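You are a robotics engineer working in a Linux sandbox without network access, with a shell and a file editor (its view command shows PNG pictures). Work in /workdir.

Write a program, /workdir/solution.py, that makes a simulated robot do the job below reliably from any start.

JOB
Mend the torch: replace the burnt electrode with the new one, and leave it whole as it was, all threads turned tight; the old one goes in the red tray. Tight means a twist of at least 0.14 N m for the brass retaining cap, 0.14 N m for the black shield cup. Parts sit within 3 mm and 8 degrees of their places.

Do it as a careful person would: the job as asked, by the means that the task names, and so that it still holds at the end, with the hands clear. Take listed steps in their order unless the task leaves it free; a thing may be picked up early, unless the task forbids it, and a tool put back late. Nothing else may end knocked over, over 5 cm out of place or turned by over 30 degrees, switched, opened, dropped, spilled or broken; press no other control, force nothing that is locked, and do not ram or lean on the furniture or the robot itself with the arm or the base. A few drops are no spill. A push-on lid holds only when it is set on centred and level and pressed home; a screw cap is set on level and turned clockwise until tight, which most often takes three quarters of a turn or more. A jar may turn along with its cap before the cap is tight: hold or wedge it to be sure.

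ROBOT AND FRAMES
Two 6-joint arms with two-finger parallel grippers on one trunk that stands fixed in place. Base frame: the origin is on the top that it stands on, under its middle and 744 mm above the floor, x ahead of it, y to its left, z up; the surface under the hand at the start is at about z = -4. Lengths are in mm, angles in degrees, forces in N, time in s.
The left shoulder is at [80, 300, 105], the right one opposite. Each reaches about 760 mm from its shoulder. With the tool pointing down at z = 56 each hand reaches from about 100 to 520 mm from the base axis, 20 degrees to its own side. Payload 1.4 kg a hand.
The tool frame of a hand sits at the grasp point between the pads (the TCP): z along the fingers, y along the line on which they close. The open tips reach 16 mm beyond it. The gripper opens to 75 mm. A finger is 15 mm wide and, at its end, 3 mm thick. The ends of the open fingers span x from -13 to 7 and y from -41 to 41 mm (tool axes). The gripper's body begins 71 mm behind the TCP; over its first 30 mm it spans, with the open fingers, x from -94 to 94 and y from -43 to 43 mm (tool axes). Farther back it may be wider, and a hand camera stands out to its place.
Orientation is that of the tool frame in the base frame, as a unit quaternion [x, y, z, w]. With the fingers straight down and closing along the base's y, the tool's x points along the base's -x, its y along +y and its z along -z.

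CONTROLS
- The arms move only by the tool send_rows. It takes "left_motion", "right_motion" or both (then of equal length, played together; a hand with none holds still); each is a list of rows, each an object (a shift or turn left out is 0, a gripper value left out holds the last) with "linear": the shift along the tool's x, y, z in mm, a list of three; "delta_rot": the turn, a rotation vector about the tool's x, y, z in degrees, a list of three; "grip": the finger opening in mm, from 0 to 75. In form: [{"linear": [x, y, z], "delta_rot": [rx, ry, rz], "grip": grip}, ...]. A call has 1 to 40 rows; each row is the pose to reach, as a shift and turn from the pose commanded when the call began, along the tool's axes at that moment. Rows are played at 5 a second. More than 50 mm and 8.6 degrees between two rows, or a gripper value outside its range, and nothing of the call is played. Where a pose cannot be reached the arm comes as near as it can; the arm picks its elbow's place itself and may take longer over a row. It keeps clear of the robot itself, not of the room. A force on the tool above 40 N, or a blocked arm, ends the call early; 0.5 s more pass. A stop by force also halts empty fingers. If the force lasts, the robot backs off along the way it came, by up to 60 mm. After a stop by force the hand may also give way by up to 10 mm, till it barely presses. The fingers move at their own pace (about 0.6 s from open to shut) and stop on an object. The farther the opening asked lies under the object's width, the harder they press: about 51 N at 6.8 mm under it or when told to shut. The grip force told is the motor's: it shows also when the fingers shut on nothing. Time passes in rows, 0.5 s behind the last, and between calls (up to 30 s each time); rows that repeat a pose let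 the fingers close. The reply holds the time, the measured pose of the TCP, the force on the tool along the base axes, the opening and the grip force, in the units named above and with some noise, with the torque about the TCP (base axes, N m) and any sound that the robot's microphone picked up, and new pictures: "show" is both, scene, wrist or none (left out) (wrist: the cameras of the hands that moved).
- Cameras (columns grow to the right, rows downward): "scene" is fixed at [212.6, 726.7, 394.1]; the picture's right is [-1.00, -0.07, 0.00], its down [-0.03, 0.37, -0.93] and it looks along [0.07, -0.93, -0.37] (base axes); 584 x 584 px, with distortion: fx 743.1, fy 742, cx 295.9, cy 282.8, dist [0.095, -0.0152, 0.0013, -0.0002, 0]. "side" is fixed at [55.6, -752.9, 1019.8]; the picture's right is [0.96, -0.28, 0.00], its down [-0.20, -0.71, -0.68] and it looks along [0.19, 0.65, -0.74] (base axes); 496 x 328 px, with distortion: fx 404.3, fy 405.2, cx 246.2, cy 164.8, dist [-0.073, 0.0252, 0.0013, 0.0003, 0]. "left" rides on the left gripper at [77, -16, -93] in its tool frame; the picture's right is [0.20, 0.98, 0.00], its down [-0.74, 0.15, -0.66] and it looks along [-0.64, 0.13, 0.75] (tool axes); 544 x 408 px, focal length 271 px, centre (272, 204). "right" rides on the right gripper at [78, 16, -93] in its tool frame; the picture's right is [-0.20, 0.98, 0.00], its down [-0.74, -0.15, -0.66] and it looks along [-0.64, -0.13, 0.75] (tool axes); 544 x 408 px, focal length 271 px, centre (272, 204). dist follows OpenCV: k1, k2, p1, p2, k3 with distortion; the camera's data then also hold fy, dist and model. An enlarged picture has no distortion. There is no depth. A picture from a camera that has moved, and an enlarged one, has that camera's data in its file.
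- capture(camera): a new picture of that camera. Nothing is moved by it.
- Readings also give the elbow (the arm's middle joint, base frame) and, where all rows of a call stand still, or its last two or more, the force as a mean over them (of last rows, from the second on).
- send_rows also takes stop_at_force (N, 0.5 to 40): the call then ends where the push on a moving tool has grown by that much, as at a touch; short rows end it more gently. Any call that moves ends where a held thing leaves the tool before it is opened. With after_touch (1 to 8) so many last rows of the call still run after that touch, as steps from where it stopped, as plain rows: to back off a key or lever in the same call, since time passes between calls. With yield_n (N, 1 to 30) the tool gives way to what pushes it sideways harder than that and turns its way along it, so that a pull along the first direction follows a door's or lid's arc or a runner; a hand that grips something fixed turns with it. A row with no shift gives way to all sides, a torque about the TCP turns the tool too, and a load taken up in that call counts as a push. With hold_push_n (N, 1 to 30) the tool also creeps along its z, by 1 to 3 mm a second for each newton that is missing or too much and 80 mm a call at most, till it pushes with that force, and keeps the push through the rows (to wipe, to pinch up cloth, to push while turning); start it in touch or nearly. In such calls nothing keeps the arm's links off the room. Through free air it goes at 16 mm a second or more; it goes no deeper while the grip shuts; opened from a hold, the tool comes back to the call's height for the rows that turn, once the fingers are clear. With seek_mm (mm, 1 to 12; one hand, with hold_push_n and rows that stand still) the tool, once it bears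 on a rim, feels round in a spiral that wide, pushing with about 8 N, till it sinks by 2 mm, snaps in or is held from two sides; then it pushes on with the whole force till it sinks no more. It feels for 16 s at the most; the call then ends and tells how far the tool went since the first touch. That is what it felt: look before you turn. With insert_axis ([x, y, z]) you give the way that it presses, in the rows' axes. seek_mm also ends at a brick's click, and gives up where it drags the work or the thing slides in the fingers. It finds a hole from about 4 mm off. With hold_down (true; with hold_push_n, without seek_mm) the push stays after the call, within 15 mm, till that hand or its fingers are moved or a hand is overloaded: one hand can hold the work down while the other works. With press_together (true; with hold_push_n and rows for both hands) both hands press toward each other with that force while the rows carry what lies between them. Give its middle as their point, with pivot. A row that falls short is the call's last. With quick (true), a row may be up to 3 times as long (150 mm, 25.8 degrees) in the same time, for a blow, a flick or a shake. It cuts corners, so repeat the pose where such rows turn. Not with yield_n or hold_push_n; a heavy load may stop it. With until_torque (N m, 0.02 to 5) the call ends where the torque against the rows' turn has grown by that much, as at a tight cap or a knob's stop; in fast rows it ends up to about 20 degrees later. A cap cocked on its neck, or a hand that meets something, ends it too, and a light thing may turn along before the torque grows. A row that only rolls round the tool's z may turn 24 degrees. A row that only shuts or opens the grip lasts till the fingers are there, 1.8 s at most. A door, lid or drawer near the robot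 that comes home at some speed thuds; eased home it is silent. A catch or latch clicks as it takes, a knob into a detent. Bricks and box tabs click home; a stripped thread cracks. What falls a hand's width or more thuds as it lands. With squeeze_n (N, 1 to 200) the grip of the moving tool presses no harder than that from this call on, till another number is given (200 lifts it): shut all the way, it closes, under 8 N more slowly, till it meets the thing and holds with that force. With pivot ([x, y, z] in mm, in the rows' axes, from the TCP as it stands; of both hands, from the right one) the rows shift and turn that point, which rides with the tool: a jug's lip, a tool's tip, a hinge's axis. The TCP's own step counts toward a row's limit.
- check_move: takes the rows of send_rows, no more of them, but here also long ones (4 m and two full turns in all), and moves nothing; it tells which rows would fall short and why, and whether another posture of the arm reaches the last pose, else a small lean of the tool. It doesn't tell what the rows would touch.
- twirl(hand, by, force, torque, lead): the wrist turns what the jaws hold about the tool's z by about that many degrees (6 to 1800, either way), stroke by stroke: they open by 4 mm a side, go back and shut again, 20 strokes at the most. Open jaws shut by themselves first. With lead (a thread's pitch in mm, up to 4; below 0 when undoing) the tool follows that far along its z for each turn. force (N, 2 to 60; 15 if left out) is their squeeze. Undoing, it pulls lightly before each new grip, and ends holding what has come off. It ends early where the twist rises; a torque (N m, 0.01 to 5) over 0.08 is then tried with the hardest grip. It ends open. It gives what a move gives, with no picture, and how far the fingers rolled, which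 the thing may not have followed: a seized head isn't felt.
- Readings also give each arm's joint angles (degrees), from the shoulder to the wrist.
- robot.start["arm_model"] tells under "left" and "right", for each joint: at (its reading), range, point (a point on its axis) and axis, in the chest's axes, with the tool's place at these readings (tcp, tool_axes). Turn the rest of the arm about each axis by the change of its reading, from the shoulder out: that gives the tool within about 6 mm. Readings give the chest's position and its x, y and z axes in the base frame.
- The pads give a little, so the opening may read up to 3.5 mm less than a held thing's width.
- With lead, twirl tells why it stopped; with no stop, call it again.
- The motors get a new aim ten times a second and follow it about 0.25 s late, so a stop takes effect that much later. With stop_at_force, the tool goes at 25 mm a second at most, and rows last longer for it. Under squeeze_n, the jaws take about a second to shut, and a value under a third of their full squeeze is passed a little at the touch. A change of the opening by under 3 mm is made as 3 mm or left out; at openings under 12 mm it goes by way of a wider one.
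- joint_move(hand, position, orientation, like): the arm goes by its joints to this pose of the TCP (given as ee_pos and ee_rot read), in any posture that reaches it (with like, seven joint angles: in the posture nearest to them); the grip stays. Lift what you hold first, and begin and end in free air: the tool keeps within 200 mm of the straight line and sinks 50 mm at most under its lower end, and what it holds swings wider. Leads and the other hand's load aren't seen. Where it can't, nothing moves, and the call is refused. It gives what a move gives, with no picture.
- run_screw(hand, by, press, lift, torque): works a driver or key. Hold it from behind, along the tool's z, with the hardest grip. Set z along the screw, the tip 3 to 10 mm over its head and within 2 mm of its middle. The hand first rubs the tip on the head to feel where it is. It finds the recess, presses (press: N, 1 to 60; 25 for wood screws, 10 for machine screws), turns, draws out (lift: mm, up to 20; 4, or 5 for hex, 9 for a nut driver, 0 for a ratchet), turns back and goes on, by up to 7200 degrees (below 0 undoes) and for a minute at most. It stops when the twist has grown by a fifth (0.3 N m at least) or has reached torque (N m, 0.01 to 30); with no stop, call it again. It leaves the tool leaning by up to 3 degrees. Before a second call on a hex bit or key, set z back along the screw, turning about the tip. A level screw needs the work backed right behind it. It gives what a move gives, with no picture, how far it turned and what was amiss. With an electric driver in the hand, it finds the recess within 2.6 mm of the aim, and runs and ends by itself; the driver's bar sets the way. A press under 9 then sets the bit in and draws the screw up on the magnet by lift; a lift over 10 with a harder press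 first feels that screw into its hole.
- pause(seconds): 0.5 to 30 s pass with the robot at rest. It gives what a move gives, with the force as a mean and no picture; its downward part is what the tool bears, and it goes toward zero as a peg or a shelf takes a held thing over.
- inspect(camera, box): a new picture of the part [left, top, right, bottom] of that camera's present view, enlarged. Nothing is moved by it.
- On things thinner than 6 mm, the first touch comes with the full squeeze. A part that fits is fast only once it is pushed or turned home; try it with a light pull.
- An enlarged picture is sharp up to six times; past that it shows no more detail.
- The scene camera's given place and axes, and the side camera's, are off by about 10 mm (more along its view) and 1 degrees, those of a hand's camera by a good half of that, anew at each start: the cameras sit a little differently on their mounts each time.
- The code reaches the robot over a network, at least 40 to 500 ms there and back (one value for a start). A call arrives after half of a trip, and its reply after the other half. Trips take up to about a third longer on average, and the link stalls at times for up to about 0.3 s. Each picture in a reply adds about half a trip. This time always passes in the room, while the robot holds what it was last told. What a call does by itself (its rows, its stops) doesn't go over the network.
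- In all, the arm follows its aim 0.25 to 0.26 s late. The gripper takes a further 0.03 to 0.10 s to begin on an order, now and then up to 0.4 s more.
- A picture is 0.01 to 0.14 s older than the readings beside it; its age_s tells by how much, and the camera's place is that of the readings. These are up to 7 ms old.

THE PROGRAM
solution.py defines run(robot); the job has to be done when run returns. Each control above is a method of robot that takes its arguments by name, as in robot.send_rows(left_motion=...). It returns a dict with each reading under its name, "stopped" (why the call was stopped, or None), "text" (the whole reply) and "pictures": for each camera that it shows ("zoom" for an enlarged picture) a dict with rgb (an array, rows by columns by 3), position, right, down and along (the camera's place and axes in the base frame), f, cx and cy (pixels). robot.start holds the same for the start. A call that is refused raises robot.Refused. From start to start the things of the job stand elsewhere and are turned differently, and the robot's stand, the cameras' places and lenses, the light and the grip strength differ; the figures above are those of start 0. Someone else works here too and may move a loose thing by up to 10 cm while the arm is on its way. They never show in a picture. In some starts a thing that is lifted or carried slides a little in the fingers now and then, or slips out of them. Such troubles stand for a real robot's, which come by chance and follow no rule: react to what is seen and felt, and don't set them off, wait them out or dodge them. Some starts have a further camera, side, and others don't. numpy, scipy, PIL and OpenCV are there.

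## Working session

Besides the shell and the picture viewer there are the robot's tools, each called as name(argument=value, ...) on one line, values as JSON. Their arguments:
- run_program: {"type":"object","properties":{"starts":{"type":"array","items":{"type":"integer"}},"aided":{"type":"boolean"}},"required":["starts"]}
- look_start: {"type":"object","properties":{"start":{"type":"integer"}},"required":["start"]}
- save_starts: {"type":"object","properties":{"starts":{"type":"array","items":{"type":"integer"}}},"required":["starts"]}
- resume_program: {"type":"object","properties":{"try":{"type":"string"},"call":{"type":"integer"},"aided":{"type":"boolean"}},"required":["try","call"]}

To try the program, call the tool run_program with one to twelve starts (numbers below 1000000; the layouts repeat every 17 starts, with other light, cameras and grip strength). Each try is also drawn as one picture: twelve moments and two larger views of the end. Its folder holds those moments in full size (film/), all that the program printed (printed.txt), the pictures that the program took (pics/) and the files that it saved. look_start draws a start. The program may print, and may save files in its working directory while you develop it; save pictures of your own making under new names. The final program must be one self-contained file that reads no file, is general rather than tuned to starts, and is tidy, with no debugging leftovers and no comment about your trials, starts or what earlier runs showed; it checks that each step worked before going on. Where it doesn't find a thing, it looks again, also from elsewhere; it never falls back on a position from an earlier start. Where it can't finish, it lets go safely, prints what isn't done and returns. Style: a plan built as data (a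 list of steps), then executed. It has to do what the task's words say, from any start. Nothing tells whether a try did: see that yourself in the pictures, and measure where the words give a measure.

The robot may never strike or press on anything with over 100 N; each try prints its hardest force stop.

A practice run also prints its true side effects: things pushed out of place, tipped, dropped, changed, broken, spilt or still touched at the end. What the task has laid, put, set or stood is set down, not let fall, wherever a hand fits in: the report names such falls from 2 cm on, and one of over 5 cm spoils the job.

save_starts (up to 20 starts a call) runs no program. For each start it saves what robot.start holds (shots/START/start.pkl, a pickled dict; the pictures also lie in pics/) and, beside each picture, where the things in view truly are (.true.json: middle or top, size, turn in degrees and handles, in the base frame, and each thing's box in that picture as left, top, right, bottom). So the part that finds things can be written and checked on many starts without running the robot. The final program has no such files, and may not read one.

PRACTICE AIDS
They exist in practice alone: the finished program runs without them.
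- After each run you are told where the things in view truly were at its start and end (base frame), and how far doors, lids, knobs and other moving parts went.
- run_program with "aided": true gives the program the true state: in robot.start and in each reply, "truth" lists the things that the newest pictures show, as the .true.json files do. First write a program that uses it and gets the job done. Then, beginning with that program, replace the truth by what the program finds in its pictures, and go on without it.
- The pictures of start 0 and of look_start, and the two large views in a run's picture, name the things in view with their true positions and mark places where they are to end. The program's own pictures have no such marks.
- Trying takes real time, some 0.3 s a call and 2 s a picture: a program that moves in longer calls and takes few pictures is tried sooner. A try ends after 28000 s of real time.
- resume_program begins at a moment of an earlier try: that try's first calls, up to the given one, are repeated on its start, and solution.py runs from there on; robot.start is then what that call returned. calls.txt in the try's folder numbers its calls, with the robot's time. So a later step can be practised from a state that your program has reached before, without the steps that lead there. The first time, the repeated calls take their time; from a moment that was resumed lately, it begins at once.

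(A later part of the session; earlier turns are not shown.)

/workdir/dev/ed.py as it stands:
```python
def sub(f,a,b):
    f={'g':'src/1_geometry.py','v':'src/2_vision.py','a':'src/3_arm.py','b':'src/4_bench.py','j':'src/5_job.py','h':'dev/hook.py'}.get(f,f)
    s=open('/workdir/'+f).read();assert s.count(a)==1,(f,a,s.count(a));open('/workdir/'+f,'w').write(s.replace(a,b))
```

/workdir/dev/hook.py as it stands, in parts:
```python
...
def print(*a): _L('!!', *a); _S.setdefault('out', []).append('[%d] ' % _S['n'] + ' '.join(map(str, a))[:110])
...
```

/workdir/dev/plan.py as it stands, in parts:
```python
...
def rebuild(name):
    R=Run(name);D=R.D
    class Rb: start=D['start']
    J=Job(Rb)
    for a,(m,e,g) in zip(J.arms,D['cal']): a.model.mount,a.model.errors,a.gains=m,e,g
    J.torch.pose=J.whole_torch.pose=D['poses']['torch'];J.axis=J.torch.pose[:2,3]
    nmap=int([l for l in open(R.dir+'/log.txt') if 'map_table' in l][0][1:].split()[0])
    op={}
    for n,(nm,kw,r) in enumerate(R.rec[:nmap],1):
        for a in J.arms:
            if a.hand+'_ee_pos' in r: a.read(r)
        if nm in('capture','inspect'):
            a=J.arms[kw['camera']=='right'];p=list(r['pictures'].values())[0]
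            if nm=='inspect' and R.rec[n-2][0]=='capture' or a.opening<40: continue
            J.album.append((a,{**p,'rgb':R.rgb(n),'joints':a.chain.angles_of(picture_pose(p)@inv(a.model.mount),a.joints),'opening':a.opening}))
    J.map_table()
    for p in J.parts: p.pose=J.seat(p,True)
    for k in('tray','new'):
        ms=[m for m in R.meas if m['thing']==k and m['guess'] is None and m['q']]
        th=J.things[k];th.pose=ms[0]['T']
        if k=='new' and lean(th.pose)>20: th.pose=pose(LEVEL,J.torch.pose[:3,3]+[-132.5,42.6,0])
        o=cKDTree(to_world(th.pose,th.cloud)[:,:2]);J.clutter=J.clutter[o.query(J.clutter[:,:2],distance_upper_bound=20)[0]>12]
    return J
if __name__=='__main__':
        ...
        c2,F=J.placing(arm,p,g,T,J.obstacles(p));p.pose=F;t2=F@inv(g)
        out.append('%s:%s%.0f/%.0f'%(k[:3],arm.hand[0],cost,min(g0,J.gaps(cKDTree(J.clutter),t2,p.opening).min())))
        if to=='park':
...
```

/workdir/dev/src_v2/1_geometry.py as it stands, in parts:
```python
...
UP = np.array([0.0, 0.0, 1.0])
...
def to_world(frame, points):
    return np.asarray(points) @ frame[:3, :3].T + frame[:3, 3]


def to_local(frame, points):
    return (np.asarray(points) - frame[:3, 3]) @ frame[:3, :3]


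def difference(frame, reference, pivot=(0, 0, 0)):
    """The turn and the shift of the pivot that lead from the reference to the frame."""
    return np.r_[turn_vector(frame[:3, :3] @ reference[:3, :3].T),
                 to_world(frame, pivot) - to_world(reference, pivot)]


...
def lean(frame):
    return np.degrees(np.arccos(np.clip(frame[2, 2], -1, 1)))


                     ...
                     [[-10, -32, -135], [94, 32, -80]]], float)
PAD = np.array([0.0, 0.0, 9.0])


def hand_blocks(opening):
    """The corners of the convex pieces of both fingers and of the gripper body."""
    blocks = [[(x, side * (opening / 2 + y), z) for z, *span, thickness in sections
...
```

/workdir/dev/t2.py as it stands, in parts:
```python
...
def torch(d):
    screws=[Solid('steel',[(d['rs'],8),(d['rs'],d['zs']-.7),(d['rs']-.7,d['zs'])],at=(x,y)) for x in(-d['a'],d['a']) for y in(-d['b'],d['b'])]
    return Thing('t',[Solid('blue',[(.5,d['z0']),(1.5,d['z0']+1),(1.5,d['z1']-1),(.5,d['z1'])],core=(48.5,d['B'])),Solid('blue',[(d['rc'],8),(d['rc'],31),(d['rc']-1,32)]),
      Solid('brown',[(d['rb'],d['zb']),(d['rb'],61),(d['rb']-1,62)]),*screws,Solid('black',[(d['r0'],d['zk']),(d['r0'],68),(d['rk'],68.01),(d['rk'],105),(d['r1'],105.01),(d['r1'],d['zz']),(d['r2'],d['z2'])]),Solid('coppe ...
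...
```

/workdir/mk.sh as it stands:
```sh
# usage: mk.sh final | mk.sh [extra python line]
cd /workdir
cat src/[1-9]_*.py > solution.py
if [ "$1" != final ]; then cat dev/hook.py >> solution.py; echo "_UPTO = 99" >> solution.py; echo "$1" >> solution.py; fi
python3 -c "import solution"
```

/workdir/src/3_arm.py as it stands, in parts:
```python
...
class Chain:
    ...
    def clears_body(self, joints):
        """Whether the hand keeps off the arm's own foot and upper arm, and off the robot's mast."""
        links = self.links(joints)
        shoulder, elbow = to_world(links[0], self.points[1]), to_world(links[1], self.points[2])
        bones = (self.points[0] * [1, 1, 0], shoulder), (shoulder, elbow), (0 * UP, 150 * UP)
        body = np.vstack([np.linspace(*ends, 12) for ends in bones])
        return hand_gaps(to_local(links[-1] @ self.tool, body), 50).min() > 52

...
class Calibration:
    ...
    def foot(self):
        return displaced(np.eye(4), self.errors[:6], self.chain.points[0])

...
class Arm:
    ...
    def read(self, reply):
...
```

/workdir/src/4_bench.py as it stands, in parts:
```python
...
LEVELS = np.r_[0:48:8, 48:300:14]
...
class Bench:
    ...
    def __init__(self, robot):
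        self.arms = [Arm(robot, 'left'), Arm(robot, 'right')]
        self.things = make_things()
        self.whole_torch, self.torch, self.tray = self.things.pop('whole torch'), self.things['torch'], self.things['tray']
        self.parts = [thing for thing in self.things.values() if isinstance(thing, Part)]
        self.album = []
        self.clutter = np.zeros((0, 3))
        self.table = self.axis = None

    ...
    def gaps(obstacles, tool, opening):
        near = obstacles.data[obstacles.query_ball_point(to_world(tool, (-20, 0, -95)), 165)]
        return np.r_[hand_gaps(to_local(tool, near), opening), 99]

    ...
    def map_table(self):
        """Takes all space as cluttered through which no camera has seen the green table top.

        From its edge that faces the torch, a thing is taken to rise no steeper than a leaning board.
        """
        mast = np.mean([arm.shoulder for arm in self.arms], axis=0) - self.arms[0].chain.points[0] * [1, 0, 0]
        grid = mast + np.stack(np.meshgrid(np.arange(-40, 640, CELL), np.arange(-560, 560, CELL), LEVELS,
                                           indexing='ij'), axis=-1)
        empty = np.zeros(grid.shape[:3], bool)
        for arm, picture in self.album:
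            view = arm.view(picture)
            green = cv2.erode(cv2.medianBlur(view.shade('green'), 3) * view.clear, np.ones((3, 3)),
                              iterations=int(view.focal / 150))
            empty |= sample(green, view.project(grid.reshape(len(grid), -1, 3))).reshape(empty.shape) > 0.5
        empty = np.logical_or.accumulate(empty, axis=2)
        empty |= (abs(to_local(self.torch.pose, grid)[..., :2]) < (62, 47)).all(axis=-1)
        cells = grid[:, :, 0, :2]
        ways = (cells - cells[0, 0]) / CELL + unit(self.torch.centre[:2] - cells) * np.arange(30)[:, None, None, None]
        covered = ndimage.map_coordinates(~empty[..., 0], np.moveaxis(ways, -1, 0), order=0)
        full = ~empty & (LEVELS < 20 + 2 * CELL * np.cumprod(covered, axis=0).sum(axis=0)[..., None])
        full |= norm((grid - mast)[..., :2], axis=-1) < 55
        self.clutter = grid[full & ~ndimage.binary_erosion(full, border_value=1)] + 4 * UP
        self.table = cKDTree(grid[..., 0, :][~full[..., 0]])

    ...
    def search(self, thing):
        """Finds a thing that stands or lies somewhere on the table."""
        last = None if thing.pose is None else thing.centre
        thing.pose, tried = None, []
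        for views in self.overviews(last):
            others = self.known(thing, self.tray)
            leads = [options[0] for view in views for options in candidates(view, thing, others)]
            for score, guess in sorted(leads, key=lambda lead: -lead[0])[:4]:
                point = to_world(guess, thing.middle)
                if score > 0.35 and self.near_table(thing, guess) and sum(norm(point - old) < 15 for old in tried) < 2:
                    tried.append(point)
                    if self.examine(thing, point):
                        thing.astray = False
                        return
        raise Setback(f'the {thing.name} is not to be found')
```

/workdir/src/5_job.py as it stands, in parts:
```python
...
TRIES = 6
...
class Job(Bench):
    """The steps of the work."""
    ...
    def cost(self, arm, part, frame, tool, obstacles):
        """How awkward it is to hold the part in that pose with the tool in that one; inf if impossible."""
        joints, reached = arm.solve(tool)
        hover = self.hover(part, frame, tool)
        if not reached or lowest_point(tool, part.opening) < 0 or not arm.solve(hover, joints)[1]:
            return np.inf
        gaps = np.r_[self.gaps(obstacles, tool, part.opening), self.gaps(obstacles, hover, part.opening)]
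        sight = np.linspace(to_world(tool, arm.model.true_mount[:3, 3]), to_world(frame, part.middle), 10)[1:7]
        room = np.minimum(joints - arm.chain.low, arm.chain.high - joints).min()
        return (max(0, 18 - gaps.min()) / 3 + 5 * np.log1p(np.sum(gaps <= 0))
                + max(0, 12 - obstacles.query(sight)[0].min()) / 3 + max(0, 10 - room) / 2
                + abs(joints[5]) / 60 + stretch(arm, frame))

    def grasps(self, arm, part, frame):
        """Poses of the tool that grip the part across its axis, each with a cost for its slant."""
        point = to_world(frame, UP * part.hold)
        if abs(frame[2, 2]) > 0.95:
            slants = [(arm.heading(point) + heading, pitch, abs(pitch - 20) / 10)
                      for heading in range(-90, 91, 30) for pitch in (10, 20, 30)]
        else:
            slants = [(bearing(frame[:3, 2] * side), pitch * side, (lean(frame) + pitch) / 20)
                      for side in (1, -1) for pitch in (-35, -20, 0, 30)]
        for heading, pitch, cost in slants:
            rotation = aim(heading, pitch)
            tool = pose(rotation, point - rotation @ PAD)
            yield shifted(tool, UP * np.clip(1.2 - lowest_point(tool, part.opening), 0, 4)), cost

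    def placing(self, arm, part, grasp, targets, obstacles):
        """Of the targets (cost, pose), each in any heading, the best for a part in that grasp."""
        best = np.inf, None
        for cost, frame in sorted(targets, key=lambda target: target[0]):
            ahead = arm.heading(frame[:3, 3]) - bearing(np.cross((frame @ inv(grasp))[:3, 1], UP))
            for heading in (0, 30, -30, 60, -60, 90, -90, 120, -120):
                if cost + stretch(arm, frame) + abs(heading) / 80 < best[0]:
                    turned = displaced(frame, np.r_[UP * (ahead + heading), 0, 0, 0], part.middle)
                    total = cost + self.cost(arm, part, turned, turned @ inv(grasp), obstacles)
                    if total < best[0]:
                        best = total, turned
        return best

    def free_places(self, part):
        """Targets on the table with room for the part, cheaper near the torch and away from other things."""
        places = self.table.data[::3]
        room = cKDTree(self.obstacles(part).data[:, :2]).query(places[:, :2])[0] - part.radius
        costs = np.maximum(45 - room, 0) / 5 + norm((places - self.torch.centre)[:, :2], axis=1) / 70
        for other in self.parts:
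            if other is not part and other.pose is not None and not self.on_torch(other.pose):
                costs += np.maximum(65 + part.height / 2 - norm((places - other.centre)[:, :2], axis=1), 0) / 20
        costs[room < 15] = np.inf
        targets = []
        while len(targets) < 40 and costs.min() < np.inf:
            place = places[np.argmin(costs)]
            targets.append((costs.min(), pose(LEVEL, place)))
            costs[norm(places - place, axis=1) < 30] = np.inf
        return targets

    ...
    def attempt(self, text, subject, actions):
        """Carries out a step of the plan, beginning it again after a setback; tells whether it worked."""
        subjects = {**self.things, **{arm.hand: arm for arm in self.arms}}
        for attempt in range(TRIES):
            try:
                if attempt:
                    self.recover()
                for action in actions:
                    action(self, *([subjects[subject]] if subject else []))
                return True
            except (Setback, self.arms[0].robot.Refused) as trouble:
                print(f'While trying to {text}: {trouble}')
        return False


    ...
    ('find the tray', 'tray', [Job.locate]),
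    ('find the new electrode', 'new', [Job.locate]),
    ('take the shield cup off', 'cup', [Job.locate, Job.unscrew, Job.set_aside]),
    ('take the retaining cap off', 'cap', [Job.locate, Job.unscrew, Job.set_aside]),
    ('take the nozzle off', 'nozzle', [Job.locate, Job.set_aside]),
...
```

View /workdir/v/a.png

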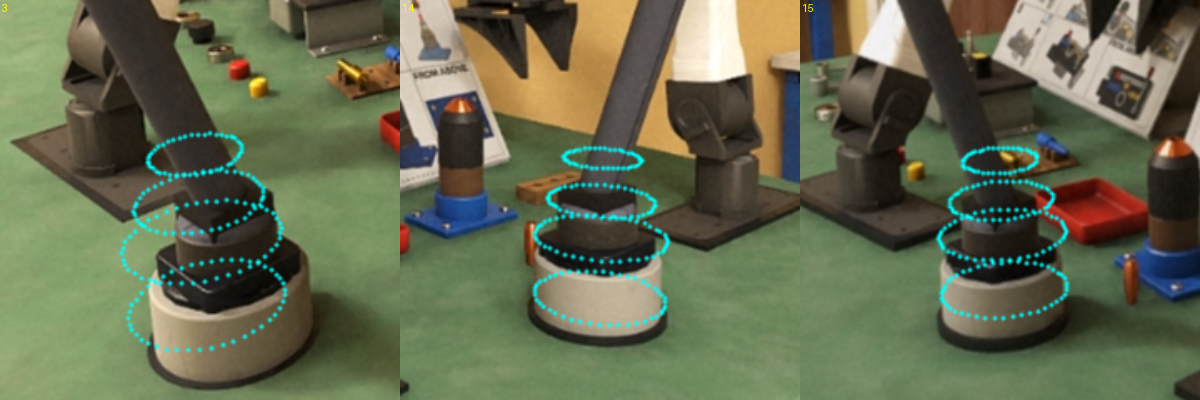

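```bash
cd /workdir && cat > /tmp/e.py <<'E'
exec(open('/workdir/dev/ed.py').read())
sub('a','''        bones = (self.points[0] * [1, 1, 0], shoulder), (shoulder, elbow), (0 * UP, 150 * UP)
''','''        bones = (self.points[0] * [1, 1, 0], shoulder), (shoulder, elbow), MAST_SPINE[:2], MAST_SPINE[1:]
''')
sub('g','''PAD = np.array([0.0, 0.0, 9.0])
''','''PAD = np.array([0.0, 0.0, 9.0])
# The mast between the arms: its middle line in the base frame, and heights and radii of its foot.
MAST_SPINE = ((0, 0, 0), (0, 0, 50), (-110, 0, 280))
MAST_FOOT = ((45, 62, 90, 130), (55, 40, 32, 0))
''')
sub('b','''        empty |= (abs(to_local(self.torch.pose, grid)[..., :2]) < (62, 47)).all(axis=-1)
        cells = grid[:, :, 0, :2]
''','''        cells = grid[:, :, 0, :2]
        from_mast = norm(cells - mast[:2], axis=2)[..., None]
        known = cKDTree(np.vstack([to_world(thing.pose, thing.cloud)[:, :2] for thing in self.known()]))
        empty |= (from_mast < 85) | (known.query(cells, distance_upper_bound=20)[0] < 12)[..., None]
''')
sub('b','''        full |= norm((grid - mast)[..., :2], axis=-1) < 55
''','''        full |= from_mast < np.interp(LEVELS, *MAST_FOOT)
''')
sub('j','''    ('find the new electrode', 'new', [Job.locate]),
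''','''    ('find the new electrode', 'new', [Job.locate]),
    ('map the table round them', None, [Job.map_table]),
''')
sub('j','for heading in range(-90, 91, 30) for pitch in (10, 20, 30)]','for heading in range(-105, 106, 15) for pitch in (10, 20, 30, 40)]')
sub('j','for heading in (0, 30, -30, 60, -60, 90, -90, 120, -120):','for heading in sorted(range(-120, 121, 20), key=abs):')
sub('dev/plan.py',"        o=cKDTree(to_world(th.pose,th.cloud)[:,:2]);J.clutter=J.clutter[o.query(J.clutter[:,:2],distance_upper_bound=20)[0]>12]\n","    J.map_table()\n")
sub('dev/plan.py',"out.append('%s:%s%.0f/%.0f'%(k[:3],arm.hand[0],cost,","out.append('%s:%s%.0f,p%.0f/%.0f'%(k[:3],arm.hand[0],cost,180-lean(tool),")
E
python3 /tmp/e.py; python3 dev/plan.py 14_8 14_11 14_14 14_15 14_10 14_3 13_5 13_0
```

```text
14_8 cup:r2,p20/40 cap:l4,p20/55 noz:r5,p20/23 rin:r7,p20/19 bur:l5,p20/39 new:r10,p20/2 rin:r3,p20/19 noz:r3,p20/32 cap:l2,p20/55 cup:r0,p20/40 14s
14_11 cup:l3,p20/99 cap:l4,p20/99 noz:l5,p20/57 rin:l6,p20/64 bur:l8,p20/22 new:r6,p20/73 rin:l4,p20/64 noz:l3,p20/57 cap:l2,p20/99 cup:l1,p20/99 11s
14_14 cup:r3,p20/34 cap:r5,p20/22 noz:r5,p20/22 rin:r7,p20/20 bur:l6,p20/35 new:r4,p20/21 rin:r4,p20/24 noz:r2,p20/22 cap:r3,p20/27 cup:r0,p20/34 16s
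14_15 cup:r3,p20/23 cap:r5,p20/19 noz:l5,p20/19 rin:r7,p20/24 bur:l5,p20/23 new:r6,p20/12 rin:r4,p20/24 noz:l3,p20/22 cap:r2,p20/20 cup:r1,p20/26 19s
14_10 cup:l2,p20/28 cap:l4,p20/30 noz:r5,p20/23 rin:r6,p20/35 bur:l5,p20/35 new:r5,p20/21 rin:r4,p20/20 noz:r3,p20/19 cap:l2,p20/30 cup:l0,p20/28 15s
14_3 cup:r2,p20/42 cap:r4,p20/24 noz:l4,p20/60 rin:r6,p20/33 bur:l5,p20/39 new:r5,p20/22 rin:r3,p20/33 noz:l3,p20/60 cap:r1,p20/21 cup:r0,p20/42 13s
13_5 cup:l2,p20/19 cap:l4,p20/18 noz:l4,p20/19 rin:r6,p20/24 bur:l5,p10/31 new:r5,p20/20 rin:r4,p20/24 noz:l3,p20/17 cap:l2,p20/19 cup:l0,p20/19 13s
13_0 cup:l2,p20/99 cap:l4,p20/35 noz:l5,p20/55 rin:r6,p20/33 bur:l5,p20/38 new:l6,p20/22 rin:r5,p20/33 noz:l2,p20/55 cap:l1,p20/35 cup:l1,p20/99 10s
```

View /workdir/v/b.png

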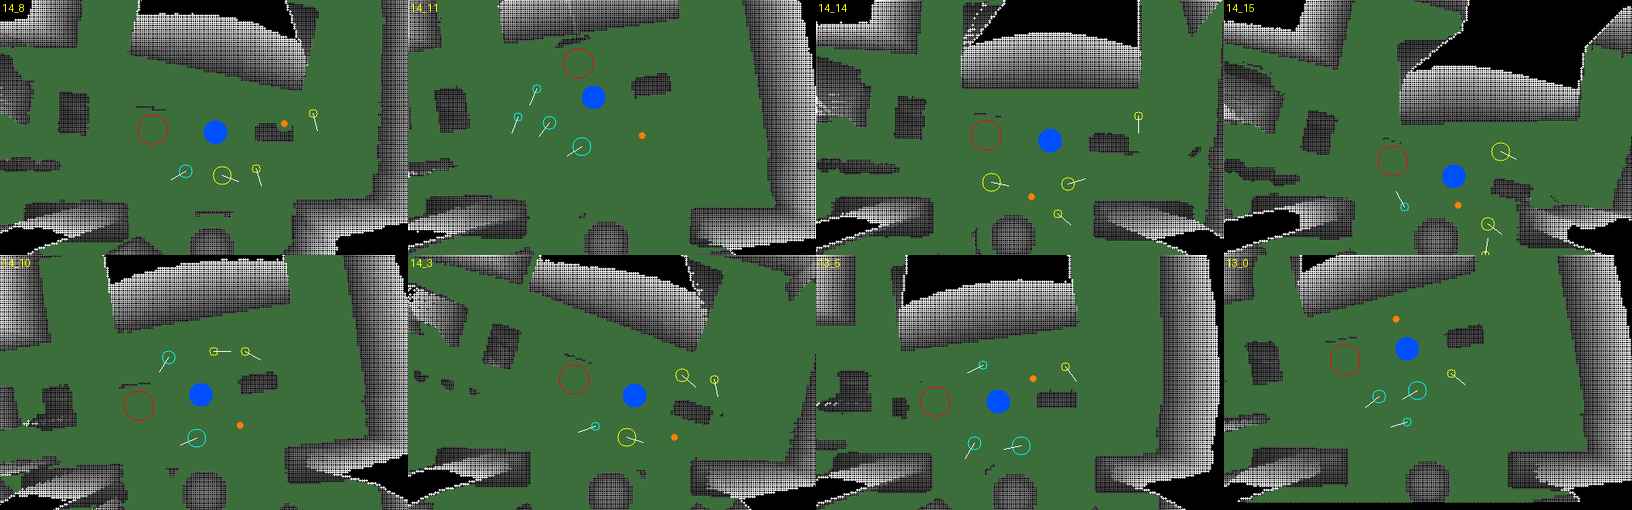

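```bash
cd /workdir && cat > /tmp/e.py <<'E'
exec(open('/workdir/dev/ed.py').read())
sub('j','''        costs[room < 15] = np.inf
''','''        costs[(room < 15) | (places[:, 0] < places[0, 0] + 60)] = np.inf
''')
sub('b','''        self.album = []
        self.clutter''','''        self.album, self.mishaps = [], []
        self.clutter''')
sub('j','''        return (max(0, 18 - gaps.min()) / 3 + 5 * np.log1p(np.sum(gaps <= 0))
''','''        mishaps = sum(norm(difference(tool, old)[:5] / [12, 12, 12, 25, 25]) < 1 for old in self.mishaps)
        return (max(0, 18 - gaps.min()) / 3 + 5 * np.log1p(np.sum(gaps <= 0)) + 2 * mishaps
''')
sub('j','''                print(f'While trying to {text}: {trouble}')
''','''                print(f'While trying to {text}: {trouble}')
                self.mishaps += [arm.tool for arm in self.arms]
''')
sub('j','''        for attempt in range(TRIES):
''','''        self.mishaps = []
        for attempt in range(TRIES):
''')
sub('b','''            for score, guess in sorted(leads, key=lambda lead: -lead[0])[:4]:
''','''            for score, guess in sorted(leads, key=lambda lead: norm(lead[1][:3, 3] - hub) / 700 - lead[0])[:3]:
''')
sub('b','''        thing.pose, tried = None, []
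''','''        hub = self.torch.centre if last is None else last
        thing.pose, tried = None, []
''')
E
python3 /tmp/e.py; sh mk.sh "TRIES=3"
```

```text
(no output)
```

run_program(starts=[27,31,32,20,21,29,25,28], aided=true)

```text
start 27: the program ran to its end; ended at 1040 s after 548 calls; force stops 1, the hardest at 56 N; side effects: none; picture: runs/017_start27/film.png
truly, at the start (base frame, mm): new electrode middle [160.0, -95.0, 15.0], turned -61.0 degrees; black shield cup middle [243.0, -10.0, 92.0], turned -86.0 degrees; red tray top [234.0, 139.0, -1.0], turned -86.0 degrees; blue inlet guide middle [277.0, 325.0, 13.0], turned -176.0 degrees; brass outlet guide middle [217.0, 326.0, 13.0], turned 4.0 degrees; red tray middle [234.0, 139.0, 7.0], turned -86.0 degrees; feed drive leaflet middle [482.0, 546.0, 128.0], turned -86.0 degrees; torch leaflet middle [516.0, -31.0, 128.0], turned -86.0 degrees; yellow axle cap middle [125.0, 353.0, 3.0], turned 94.0 degrees; black roll knob middle [112.0, 547.0, 7.0], turned 94.0 degrees
truly, at the end (base frame, mm): new electrode middle [243.0, -10.0, 87.0], turned -84.0 degrees; copper torch nozzle middle [243.0, -10.0, 108.0], turned -55.0 degrees; brass retaining cap middle [243.0, -10.0, 90.0], turned 33.0 degrees; black shield cup middle [144.0, 25.0, 19.0], turned 87.0 degrees; burnt electrode middle [232.0, 140.0, 19.0], turned -49.0 degrees; red tray top [234.0, 139.0, -1.0], turned -86.0 degrees; brass outlet guide middle [217.0, 326.0, 13.0], turned 4.0 degrees; blue inlet guide middle [277.0, 325.0, 13.0], turned -176.0 degrees; yellow axle cap middle [125.0, 353.0, 3.0], turned 94.0 degrees; red tray middle [234.0, 139.0, 7.0], turned -86.0 degrees; black roll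 knob middle [112.0, 547.0, 7.0], turned 94.0 degrees; feed drive leaflet middle [482.0, 546.0, 128.0], turned -86.0 degrees; square-bored drive roll middle [107.0, 622.0, 1.0], turned -86.0 degrees; torch leaflet middle [516.0, -31.0, 128.0], turned -86.0 degrees
[525] While trying to screw the shield cup on: the shield cup does not come up
[530] While trying to screw the shield cup on: the shield cup is not where it was
[545] While trying to screw the shield cup on: the right hand was held up
[548] Not done: screw the shield cup on; see that the burnt electrode is in the tray

start 31: the program ran to its end; ended at 1173 s after 614 calls; force stops 0; side effects: none; picture: runs/017_start31/film.png
truly, at the start (base frame, mm): new electrode middle [108.0, -45.0, 11.0], turned 85.0 degrees; black shield cup middle [241.0, -86.0, 88.0], turned -94.0 degrees; red tray top [251.0, 63.0, -5.0], turned -94.0 degrees; blue inlet guide middle [318.0, 242.0, 9.0], turned 176.0 degrees; brass outlet guide middle [259.0, 250.0, 9.0], turned -4.0 degrees; feed drive leaflet middle [551.0, 434.0, 124.0], turned -94.0 degrees; yellow axle cap middle [171.0, 289.0, -1.0], turned 86.0 degrees; red pivot cap middle [175.0, 349.0, -1.0], turned 86.0 degrees; torch leaflet middle [457.0, -86.0, 124.0], turned -90.0 degrees; pressure roller middle [180.0, 414.0, -3.0], turned -94.0 degrees; red tray middle [251.0, 63.0, 3.0], turned -94.0 degrees; pressure arm middle [279.0, 645.0, 11.0], turned -4.0 degrees
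truly, at the end (base frame, mm): new electrode middle [240.0, -87.0, 83.0], turned 52.0 degrees; black shield cup middle [241.0, -86.0, 88.0], turned 25.0 degrees; burnt electrode middle [253.0, 64.0, 15.0], turned -65.0 degrees; red tray top [251.0, 63.0, -5.0], turned -94.0 degrees; brass outlet guide middle [259.0, 250.0, 9.0], turned -4.0 degrees; yellow axle cap middle [171.0, 289.0, -1.0], turned 86.0 degrees; blue inlet guide middle [318.0, 242.0, 9.0], turned 176.0 degrees; red pivot cap middle [175.0, 349.0, -1.0], turned 86.0 degrees; pressure roller middle [180.0, 414.0, -3.0], turned -94.0 degrees; black roll knob middle [184.0, 484.0, 3.0], turned 86.0 degrees; red tray middle [251.0, 63.0, 3.0], turned -94.0 degrees; feed drive leaflet middle [551.0, 434.0, 124.0], turned -94.0 degrees; torch leaflet middle [457.0, -86.0, 124.0], turned -90.0 degrees; pressure arm middle [279.0, 645.0, 11.0], turned -4.0 degrees
[614] The torch is mended.

start 32: the program ran to its end; ended at 1201 s after 628 calls; force stops 0; side effects: none; picture: runs/017_start32/film.png
truly, at the start (base frame, mm): new electrode middle [98.0, -53.0, 16.0], turned 37.0 degrees; black shield cup middle [165.0, -38.0, 92.0], turned -101.0 degrees; red tray top [194.0, 109.0, 0.0], turned -101.0 degrees; blue inlet guide middle [283.0, 278.0, 14.0], turned 169.0 degrees; feed drive leaflet middle [539.0, 438.0, 129.0], turned -101.0 degrees; brass outlet guide middle [225.0, 293.0, 14.0], turned -11.0 degrees; torch leaflet middle [458.0, -111.0, 129.0], turned -102.0 degrees; yellow axle cap middle [143.0, 343.0, 4.0], turned 79.0 degrees; red tray middle [194.0, 109.0, 8.0], turned -101.0 degrees; black roll knob middle [181.0, 534.0, 8.0], turned 79.0 degrees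; square-bored drive roll middle [195.0, 608.0, 2.0], turned -101.0 degrees; pressure arm middle [295.0, 682.0, 16.0], turned -11.0 degrees
truly, at the end (base frame, mm): new electrode middle [164.0, -39.0, 88.0], turned 22.0 degrees; black shield cup middle [165.0, -38.0, 92.0], turned 15.0 degrees; burnt electrode middle [194.0, 106.0, 20.0], turned -64.0 degrees; red tray top [194.0, 109.0, 0.0], turned -101.0 degrees; brass outlet guide middle [225.0, 293.0, 14.0], turned -11.0 degrees; blue inlet guide middle [283.0, 278.0, 14.0], turned 169.0 degrees; yellow axle cap middle [143.0, 343.0, 4.0], turned 79.0 degrees; red pivot cap middle [155.0, 402.0, 4.0], turned 79.0 degrees; red tray middle [194.0, 109.0, 8.0], turned -101.0 degrees; black roll knob middle [181.0, 534.0, 8.0], turned 79.0 degrees; feed drive leaflet middle [539.0, 438.0, 129.0], turned -101.0 degrees; torch leaflet middle [458.0, -111.0, 129.0], turned -102.0 degrees; square-bored drive roll middle [195.0, 608.0, 2.0], turned -101.0 degrees; pressure arm middle [295.0, 682.0, 16.0], turned -11.0 degrees
[628] The torch is mended.

start 20: the program ran to its end; ended at 1322 s after 604 calls; force stops 0; side effects: none; picture: runs/017_start20/film.png
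truly, at the start (base frame, mm): new electrode middle [149.0, -149.0, 18.0], turned 161.0 degrees; black shield cup middle [241.0, -51.0, 94.0], turned -103.0 degrees; red tray top [276.0, 95.0, 2.0], turned -103.0 degrees; blue inlet guide middle [372.0, 260.0, 16.0], turned 167.0 degrees; brass outlet guide middle [315.0, 278.0, 16.0], turned -13.0 degrees; yellow axle cap middle [235.0, 331.0, 6.0], turned 77.0 degrees; red pivot cap middle [249.0, 389.0, 6.0], turned 77.0 degrees; feed drive leaflet middle [633.0, 411.0, 130.0], turned -103.0 degrees; red tray middle [276.0, 95.0, 10.0], turned -103.0 degrees; torch leaflet middle [506.0, -16.0, 130.0], turned -108.0 degrees; pressure arm middle [400.0, 664.0, 17.0], turned -13.0 degrees
truly, at the end (base frame, mm): new electrode middle [241.0, -51.0, 90.0], turned 110.0 degrees; black shield cup middle [241.0, -51.0, 94.0], turned 14.0 degrees; burnt electrode middle [276.0, 94.0, 22.0], turned -85.0 degrees; red tray top [276.0, 95.0, 2.0], turned -103.0 degrees; yellow axle cap middle [235.0, 331.0, 6.0], turned 77.0 degrees; brass outlet guide middle [315.0, 278.0, 16.0], turned -13.0 degrees; red pivot cap middle [249.0, 389.0, 6.0], turned 77.0 degrees; blue inlet guide middle [372.0, 260.0, 16.0], turned 167.0 degrees; pressure roller middle [264.0, 453.0, 4.0], turned -103.0 degrees; black roll knob middle [280.0, 521.0, 10.0], turned 77.0 degrees; red tray middle [276.0, 95.0, 10.0], turned -103.0 degrees; feed drive leaflet middle [633.0, 411.0, 130.0], turned -103.0 degrees; torch leaflet middle [506.0, -16.0, 130.0], turned -108.0 degrees
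[604] The torch is mended.

start 21: the program ran to its end; ended at 1251 s after 669 calls; force stops 0; side effects: none; picture: runs/017_start21/film.png
truly, at the start (base frame, mm): new electrode middle [296.0, -177.0, 11.0], turned -150.0 degrees; black shield cup middle [282.0, -13.0, 87.0], turned -96.0 degrees; red tray top [297.0, 136.0, -5.0], turned -96.0 degrees; blue inlet guide middle [369.0, 313.0, 9.0], turned 175.0 degrees; brass outlet guide middle [310.0, 323.0, 9.0], turned -6.0 degrees; torch leaflet middle [487.0, -97.0, 123.0], turned -93.0 degrees; yellow axle cap middle [224.0, 364.0, -1.0], turned 84.0 degrees; red tray middle [297.0, 136.0, 3.0], turned -96.0 degrees; red pivot cap middle [229.0, 424.0, -1.0], turned 84.0 degrees; pressure roller middle [236.0, 489.0, -3.0], turned -96.0 degrees; feed drive leaflet middle [607.0, 497.0, 123.0], turned -96.0 degrees; black roll knob middle [243.0, 558.0, 3.0], turned 84.0 degrees; square-bored drive roll middle [250.0, 633.0, -3.0], turned -96.0 degrees
truly, at the end (base frame, mm): new electrode middle [282.0, -13.0, 83.0], turned -72.0 degrees; black shield cup middle [282.0, -13.0, 87.0], turned 21.0 degrees; burnt electrode middle [297.0, 135.0, 15.0], turned -74.0 degrees; red tray top [297.0, 136.0, -5.0], turned -96.0 degrees; brass outlet guide middle [310.0, 323.0, 9.0], turned -6.0 degrees; yellow axle cap middle [224.0, 364.0, -1.0], turned 84.0 degrees; blue inlet guide middle [369.0, 313.0, 9.0], turned 175.0 degrees; red pivot cap middle [229.0, 424.0, -1.0], turned 84.0 degrees; red tray middle [297.0, 136.0, 3.0], turned -96.0 degrees; pressure roller middle [236.0, 489.0, -3.0], turned -96.0 degrees; black roll knob middle [243.0, 558.0, 3.0], turned 84.0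 degrees; torch leaflet middle [487.0, -97.0, 123.0], turned -93.0 degrees; square-bored drive roll middle [250.0, 633.0, -3.0], turned -96.0 degrees; feed drive leaflet middle [607.0, 497.0, 123.0], turned -96.0 degrees
[420] While trying to screw the retaining cap on: the retaining cap is not where it was
[669] The torch is mended.

start 29: the program ran to its end; ended at 1242 s after 627 calls; force stops 0; side effects: none; picture: runs/017_start29/film.png
truly, at the start (base frame, mm): new electrode middle [424.0, -98.0, 11.0], turned -86.0 degrees; black shield cup middle [314.0, -30.0, 87.0], turned -78.0 degrees; red tray top [283.0, 117.0, -5.0], turned -78.0 degrees; blue inlet guide middle [300.0, 307.0, 9.0], turned -168.0 degrees; brass outlet guide middle [241.0, 299.0, 9.0], turned 12.0 degrees; red tray middle [283.0, 117.0, 3.0], turned -78.0 degrees; feed drive leaflet middle [473.0, 554.0, 124.0], turned -78.0 degrees; torch leaflet middle [570.0, -80.0, 124.0], turned -84.0 degrees; yellow axle cap middle [146.0, 313.0, -1.0], turned 102.0 degrees; red pivot cap middle [134.0, 372.0, -1.0], turned 102.0 degrees; pressure roller middle [121.0, 435.0, -3.0], turned -78.0 degrees; black roll knob middle [107.0, 504.0, 3.0], turned 102.0 degrees; square-bored drive roll middle [91.0, 577.0, -3.0], turned -78.0 degrees
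truly, at the end (base frame, mm): new electrode middle [314.0, -31.0, 83.0], turned -53.0 degrees; black shield cup middle [314.0, -30.0, 87.0], turned 23.0 degrees; burnt electrode middle [285.0, 116.0, 15.0], turned -44.0 degrees; red tray top [283.0, 117.0, -5.0], turned -78.0 degrees; brass outlet guide middle [241.0, 299.0, 9.0], turned 12.0 degrees; blue inlet guide middle [300.0, 307.0, 9.0], turned -168.0 degrees; yellow axle cap middle [146.0, 313.0, -1.0], turned 102.0 degrees; red pivot cap middle [134.0, 372.0, -1.0], turned 102.0 degrees; pressure roller middle [121.0, 435.0, -3.0], turned -78.0 degrees; red tray middle [283.0, 117.0, 3.0], turned -78.0 degrees; black roll knob middle [107.0, 504.0, 3.0], turned 102.0 degrees; feed drive leaflet middle [473.0, 554.0, 124.0], turned -78.0 degrees; square-bored drive roll middle [91.0, 577.0, -3.0], turned -78.0 degrees; torch leaflet middle [570.0, -80.0, 124.0], turned -84.0 degrees
[627] The torch is mended.

start 25: the program ran to its end; ended at 1433 s after 650 calls; force stops 0; side effects: none; picture: runs/017_start25/film.png
truly, at the start (base frame, mm): new electrode middle [282.0, -175.0, 18.0], turned -135.0 degrees; black shield cup middle [264.0, -9.0, 95.0], turned -93.0 degrees; red tray top [272.0, 140.0, 2.0], turned -93.0 degrees; blue inlet guide middle [337.0, 320.0, 16.0], turned 177.0 degrees; brass outlet guide middle [277.0, 327.0, 16.0], turned -3.0 degrees; red tray middle [272.0, 140.0, 10.0], turned -93.0 degrees; yellow axle cap middle [189.0, 365.0, 6.0], turned 87.0 degrees; feed drive leaflet middle [566.0, 515.0, 131.0], turned -93.0 degrees; torch leaflet middle [493.0, -30.0, 131.0], turned -103.0 degrees; black roll knob middle [199.0, 560.0, 10.0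], turned 87.0 degrees; square-bored drive roll middle [203.0, 635.0, 4.0], turned -93.0 degrees
truly, at the end (base frame, mm): new electrode middle [264.0, -9.0, 90.0], turned -80.0 degrees; black shield cup middle [264.0, -9.0, 95.0], turned 27.0 degrees; burnt electrode middle [274.0, 165.0, 9.0], turned 106.0 degrees; red tray top [272.0, 140.0, 2.0], turned -93.0 degrees; brass outlet guide middle [277.0, 327.0, 16.0], turned -3.0 degrees; yellow axle cap middle [189.0, 365.0, 6.0], turned 87.0 degrees; blue inlet guide middle [337.0, 320.0, 16.0], turned 177.0 degrees; red tray middle [272.0, 140.0, 10.0], turned -93.0 degrees; feed drive leaflet middle [566.0, 515.0, 131.0], turned -93.0 degrees; torch leaflet middle [493.0, -30.0, 131.0], turned -103.0 degrees
[297] While trying to put the burnt electrode in the tray: the left hand was held up
[309] While trying to put the burnt electrode in the tray: the burnt electrode is not where it was
[356] While trying to put the swirl ring on: the swirl ring is not where it was
[650] The torch is mended.

start 28: the program ran to its end; ended at 1386 s after 680 calls; force stops 0; side effects: none; picture: runs/017_start28/film.png
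truly, at the start (base frame, mm): new electrode middle [264.0, -73.0, 15.0], turned 117.0 degrees; black shield cup middle [348.0, 45.0, 91.0], turned -78.0 degrees; red tray top [426.0, 86.0, -1.0], turned 108.0 degrees; blue inlet guide middle [331.0, 382.0, 13.0], turned -168.0 degrees; brass outlet guide middle [272.0, 374.0, 13.0], turned 12.0 degrees; red tray middle [426.0, 86.0, 7.0], turned 108.0 degrees; yellow axle cap middle [177.0, 387.0, 3.0], turned 102.0 degrees; torch leaflet middle [598.0, 72.0, 127.0], turned -80.0 degrees; red pivot cap middle [164.0, 445.0, 3.0], turned 102.0 degrees; feed drive leaflet middle [501.0, 631.0, 127.0], turned -78.0 degrees; pressure roller middle [151.0, 509.0, 1.0], turned -78.0 degrees
truly, at the end (base frame, mm): new electrode middle [348.0, 45.0, 87.0], turned 117.0 degrees; copper torch nozzle middle [348.0, 45.0, 107.0], turned -87.0 degrees; black shield cup middle [348.0, 45.0, 91.0], turned 34.0 degrees; burnt electrode middle [428.0, 84.0, 19.0], turned -85.0 degrees; red tray top [426.0, 86.0, -1.0], turned 108.0 degrees; brass outlet guide middle [272.0, 374.0, 13.0], turned 12.0 degrees; yellow axle cap middle [177.0, 387.0, 3.0], turned 102.0 degrees; blue inlet guide middle [331.0, 382.0, 13.0], turned -168.0 degrees; red pivot cap middle [164.0, 445.0, 3.0], turned 102.0 degrees; pressure roller middle [151.0, 509.0, 1.0], turned -78.0 degrees; black roll knob middle [136.0, 577.0, 7.0], turned 102.0 degrees; square-bored drive roll middle [120.0, 651.0, 1.0], turned -78.0 degrees; red tray middle [426.0, 86.0, 7.0], turned 108.0 degrees; feed drive leaflet middle [501.0, 631.0, 127.0], turned -78.0 degrees
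[153] While trying to take the shield cup off: the shield cup does not come up
[405] While trying to put the nozzle on: the nozzle has left the fingers
[552] While trying to screw the shield cup on: the shield cup is not where it was
[680] The torch is mended.
```

```bash
cd /workdir && cat > dev/lg.sh <<'E'
# lg.sh RUN_START from to
r=$(printf "%03d_start%s" ${1%_*} ${1#*_})
awk -v a=$2 -v b=$3 '{n=substr($1,2)+0; if(n>=a&&n<=b) print}' /workdir/runs/$r/log.txt | sed -E 's/ +/ /g; s/\[ /[/g; s/ d \[[^]]*\]//; s/ [0-9]+s\]/]/' | cut -c1-${4:-170}
E
sh dev/lg.sh 17_27 515 548; echo; sh dev/lg.sh 17_25 278 325; echo; sh dev/lg.sh 17_28 135 175; echo;  sh dev/lg.sh 17_28 392 430
```

```text
[516] measure retaining cap [515, 516] q 0.97 at [-0.3 0. 94.8] lean 0.25 TRUE@516 [0. 0. 94.] tilt 0
[516] STEP screw the shield cup on / locate cpu 63
[516] STEP screw the shield cup on / mount cpu 63
[516] grasp shield cup cost 0.49 right q [77.1 3.5 121.9 30.9 89.8 -5.6] z [0.1 0.3 -0.9]
[518] measure shield cup [518] q 0.95 at [-99.6 10.4 32.7] lean 0.37 TRUE@518 [-99.2 10.1 33. ] tilt 0
[520] measure shield cup [520] q 0.87 at [-99.2 9.5 33. ] lean 0.40 TRUE@520 [-99.2 10.1 33. ] tilt 0
[520] measure shield cup [518, 520] q 0.86 at [-99.3 10.5 32.4] lean 0.48 TRUE@520 [-99.2 10.1 33. ] tilt 0
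[522] move 2 calls, miss [0.2 -0.2 0.1 0.2 -0.4 0. ]
[523] shut right shield cup 46.80 F [-0.2 1.2 -0.3]
[524] ROBOT stopped in row 15 (right hand): the held thing left the tool; the commanded pose is now the measured one ['stopped in row 15 (right hand): the held thing left
[525] !! While trying to screw the shield cup on: the shield cup does not come up
[527] STEP screw the shield cup on / locate cpu 64
[527] STEP screw the shield cup on / mount cpu 64
[527] grasp shield cup cost 0.48 left q [72.9 -1.6 109.4 51.7 87.4 0.3] z [0.1 -0.3 -0.9]
[530] measure shield cup [530] q 0.05 at [-97.2 8. 108.1] lean 0.49 TRUE@530 [-99.7 33.1 23. ] tilt 90
[530] !! While trying to screw the shield cup on: the shield cup is not where it was
[530] STEP screw the shield cup on / locate cpu 65
[534] measure shield cup [533, 534] q 0.22 at [-0.5 1. 99. ] lean 3.20 TRUE@534 [-99.7 33.1 23. ] tilt 90
[541] examine shield cup [-100.8 35.3 23.7] True [-99.7 33. 22.4] lean 90.32 TRUE@541 [-99.7 33.1 23. ] tilt 90
[541] STEP screw the shield cup on / mount cpu 69
[541] grasp shield cup cost 50.24 right q [63.5 26.7 98.9 59.1 71.6 59.8] z [-0.3 0. -0.9]
[544] measure shield cup [544] q 0.95 at [-99.4 32.1 21.7] lean 91.30 TRUE@544 [-99.7 33.1 23. ] tilt 90
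[545] ROBOT stopped in row 5 (right hand): the force on the tool passed its limit at 56 N (the readings are from after the stop); the commanded pose is now the measured o
[545] !! While trying to screw the shield cup on: the right hand was held up
[546] ROBOT None ['stops so far: 1, the hardest at 56 N']
[547] ROBOT None ['stops so far: 1, the hardest at 56 N']
[548] ROBOT None ['stops so far: 1, the hardest at 56 N']
[548] !! Not done: screw the shield cup on; see that the burnt electrode is in the tray

[280] lower -> -0.42 F [-2.7 2.1 5.1] side [0.5 -0.1]
[283] measure swirl ring [283] q 1.00 at [102.5 46.4 6.6] lean 0.14 TRUE@283 [101.6 47.2 7. ] tilt 0
[283] STEP put the burnt electrode in the tray / locate cpu 43
[283] STEP put the burnt electrode in the tray / discard cpu 43
[283] grasp burnt electrode cost 4.81 left q [54.4 15.1 91.4 58.5 92.9 7. ] z [0.2 -0.3 -0.9]
[286] measure burnt electrode [285, 286] q 0.99 at [-0.3 -0.3 91.9] lean 0.43 TRUE@286 [-0.1 -1. 91. ] tilt 0
[289] move 3 calls, miss [-0. 0.1 -0.1 -0.6 -0. 0.3]
[290] shut left burnt electrode 12.00 F [-0.1 0.3 0.2]
[292] carried to [28.1 146.5 4. ] q [35.9 -6. 113.1 59.4 95. 12.2]
[293] measure red tray [293] q 0.96 at [28.9 146.3 12. ] lean 0.42 TRUE@293 [28.8 146.4 11. ] tilt 0
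[294] measure burnt electrode [294] q 0.57 at [20.6 148. 97.7] lean 8.20 TRUE@294 [26.8 146.7 83. ] tilt 2
[297] !! While trying to put the burnt electrode in the tray: the left hand was held up
[298] STEP put the burnt electrode in the tray / locate cpu 45
[298] STEP put the burnt electrode in the tray / discard cpu 45
[299] carried to [28.9 146.3 4. ] q [39.7 -7.4 115.4 59.7 106.2 33.5]
[300] measure red tray [300] q 0.96 at [28.3 145.9 11.9] lean 0.54 TRUE@300 [28.8 146.4 11. ] tilt 0
[301] measure burnt electrode [301] q 1.00 at [21.5 150.2 83.4] lean 3.75 TRUE@301 [25.4 150.9 81. ] tilt 10
[306] lower -> 1.13 F [0.1 1.2 0.1] side [4.4 -1.2]
[309] measure burnt electrode [309] q 0.09 at [31. 147.4 24.6] lean 0.62 TRUE@309 [34.3 170.9 10. ] tilt 90
[309] !! While trying to put the burnt electrode in the tray: the burnt electrode is not where it was
[311] STEP put the burnt electrode in the tray / locate cpu 45
[317] examine burnt electrode [37.1 170.1 6.2] True [35.1 170.4 11.1] lean 91.20 TRUE@317 [34.3 170.9 10. ] tilt 90
[317] STEP put the burnt electrode in the tray / discard cpu 48
[317] STEP put the new electrode in / locate cpu 48
[317] STEP put the new electrode in / mount cpu 48
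[317] grasp new electrode cost 10.39 right q [30.4 -4.4 130.8 40.3 100.4 30.3] z [0.3 -0.1 -0.9]
[320] measure new electrode [320] q 0.79 at [-5.6 -164. 18.6] lean 0.36 TRUE@320 [-5.4 -166.9 19. ] tilt 0
[322] measure new electrode [322] q 0.75 at [-6.4 -163.9 19.4] lean 0.49 TRUE@322 [-5.4 -166.9 19. ] tilt 0
[322] measure new electrode [320, 322] q 0.78 at [-6.3 -163.8 19.4] lean 0.56 TRUE@322 [-5.4 -166.9 19. ] tilt 0
[325] move 3 calls, miss [-0. 0. -0.1 0.4 0.1 -0.2]

[137] stroke True roll -100.00 z 96.20 F [1.6 -0.8 1.6] M 0.02 w 45.60
[144] measure shield cup [143, 144] q 0.94 at [-0.3 0.1 100.5] lean 0.41 TRUE@144 [0. 0. 101.] tilt 0
[144] STEP take the shield cup off / set_aside cpu 28
[144] grasp shield cup cost 2.44 left q [41.5 15. 93.6 50.7 89.1 -2.3] z [0.2 -0.2 -0.9]
[147] measure shield cup [146, 147] q 0.94 at [-0.2 0.2 100.5] lean 0.44 TRUE@147 [0. 0. 101.] tilt 0
[150] move 3 calls, miss [-0.1 -0.1 0.3 -0.1 -0.8 0.7]
[151] shut left shield cup 46.90 F [-0.5 0.5 -0.6]
[152] ROBOT stopped in row 16 (left hand): the held thing left the tool; the commanded pose is now the measured one ['stopped in row 16 (left hand): the held thing left t
[153] !! While trying to take the shield cup off: the shield cup does not come up
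[153] STEP take the shield cup off / locate cpu 29
[153] STEP take the shield cup off / unscrew cpu 29
[160] ROBOT stopped in row 14 (left hand): the held thing left the tool; the commanded pose is now the measured one ['stopped in row 14 (left hand): the held thing left t
[160] stroke False roll 12.00 z 95.94 F [-3.3 2.6 -1.3] M 0.03 w 0.00
[167] measure shield cup [166, 167] q 0.95 at [-0.5 0.1 100.6] lean 0.26 TRUE@167 [0. 0. 101.] tilt 0
[167] STEP take the shield cup off / set_aside cpu 30
[167] grasp shield cup cost 2.61 left q [42.2 15.3 93.2 51.5 94.5 12.6] z [0.3 -0.2 -0.9]
[170] measure shield cup [169, 170] q 0.92 at [-0.4 0.1 100.6] lean 0.24 TRUE@170 [0. 0. 101.] tilt 0
[173] move 3 calls, miss [0.1 0.1 -0.2 0.8 0.2 0.3]
[174] shut left shield cup 46.80 F [0.3 -0.5 0.6]

[393] measure swirl ring [392, 393] q 0.99 at [0.5 0.4 92. ] lean 0.50 TRUE@393 [1. 1. 92.] tilt 1
[397] measure swirl ring [396, 397] q 0.98 at [0.4 0.4 92. ] lean 1.00 TRUE@397 [1. 1. 92.] tilt 0
[397] STEP put the nozzle on / locate cpu 49
[397] STEP put the nozzle on / mount cpu 49
[397] grasp nozzle cost 2.76 left q [20.9 6.4 123.6 29.5 89.5 -2.2] z [0.3 -0.1 -0.9]
[399] measure nozzle [399] q 0.87 at [17.9 139.1 12.4] lean 0.27 TRUE@399 [17.7 140.4 12. ] tilt 0
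[401] measure nozzle [401] q 0.95 at [18. 139. 11.9] lean 0.37 TRUE@401 [17.7 140.4 12. ] tilt 0
[401] measure nozzle [399, 401] q 0.91 at [18.4 138.8 11.6] lean 0.41 TRUE@401 [17.7 140.4 12. ] tilt 0
[403] move 2 calls, miss [-0.3 0.2 0.2 -0. -0.2 -0.2]
[404] shut left nozzle 20.80 F [0.2 -0.3 0.5]
[405] ROBOT stopped in row 6 (left hand): the held thing left the tool; the commanded pose is now the measured one ['stopped in row 6 (left hand): the held thing left the
[405] !! While trying to put the nozzle on: the nozzle has left the fingers
[407] STEP put the nozzle on / locate cpu 51
[413] examine nozzle [17.6 139. 12.4] True [18.6 139.4 10.7] lean 0.86 TRUE@413 [17.7 141.4 12. ] tilt 0
[413] STEP put the nozzle on / mount cpu 52
[413] grasp nozzle cost 2.72 left q [21.8 6.8 123.1 30.3 94.9 12.8] z [0.3 -0.1 -0.9]
[415] measure nozzle [415] q 0.88 at [18.3 139.4 11.5] lean 0.70 TRUE@415 [17.7 141.4 12. ] tilt 0
[417] measure nozzle [417] q 0.95 at [18.4 140.8 11.8] lean 0.62 TRUE@417 [17.7 141.4 12. ] tilt 0
[417] measure nozzle [415, 417] q 0.58 at [18.4 140.4 11.7] lean 0.53 TRUE@417 [17.7 141.4 12. ] tilt 0
[418] move 1 calls, miss [0.1 -0. 0.2 0.3 0.6 -0.1]
[419] shut left nozzle 20.60 F [-0.4 0.4 0.8]
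[421] carried to [-0.2 0.3 100. ] q [41. 14.7 80.1 64. 89.1 -2.8]
[423] measure nozzle [422, 423] q 0.90 at [0.8 3.3 155.9] lean 1.68 TRUE@423 [1.1 3. 157. ] tilt 1
[426] measure nozzle [425, 426] q 0.89 at [0.9 0.5 133.3] lean 1.19 TRUE@426 [1. 1. 134.] tilt 1
[429] move 3 calls, miss [-0. -0.1 0. 0.4 -0.5 1.2]
```

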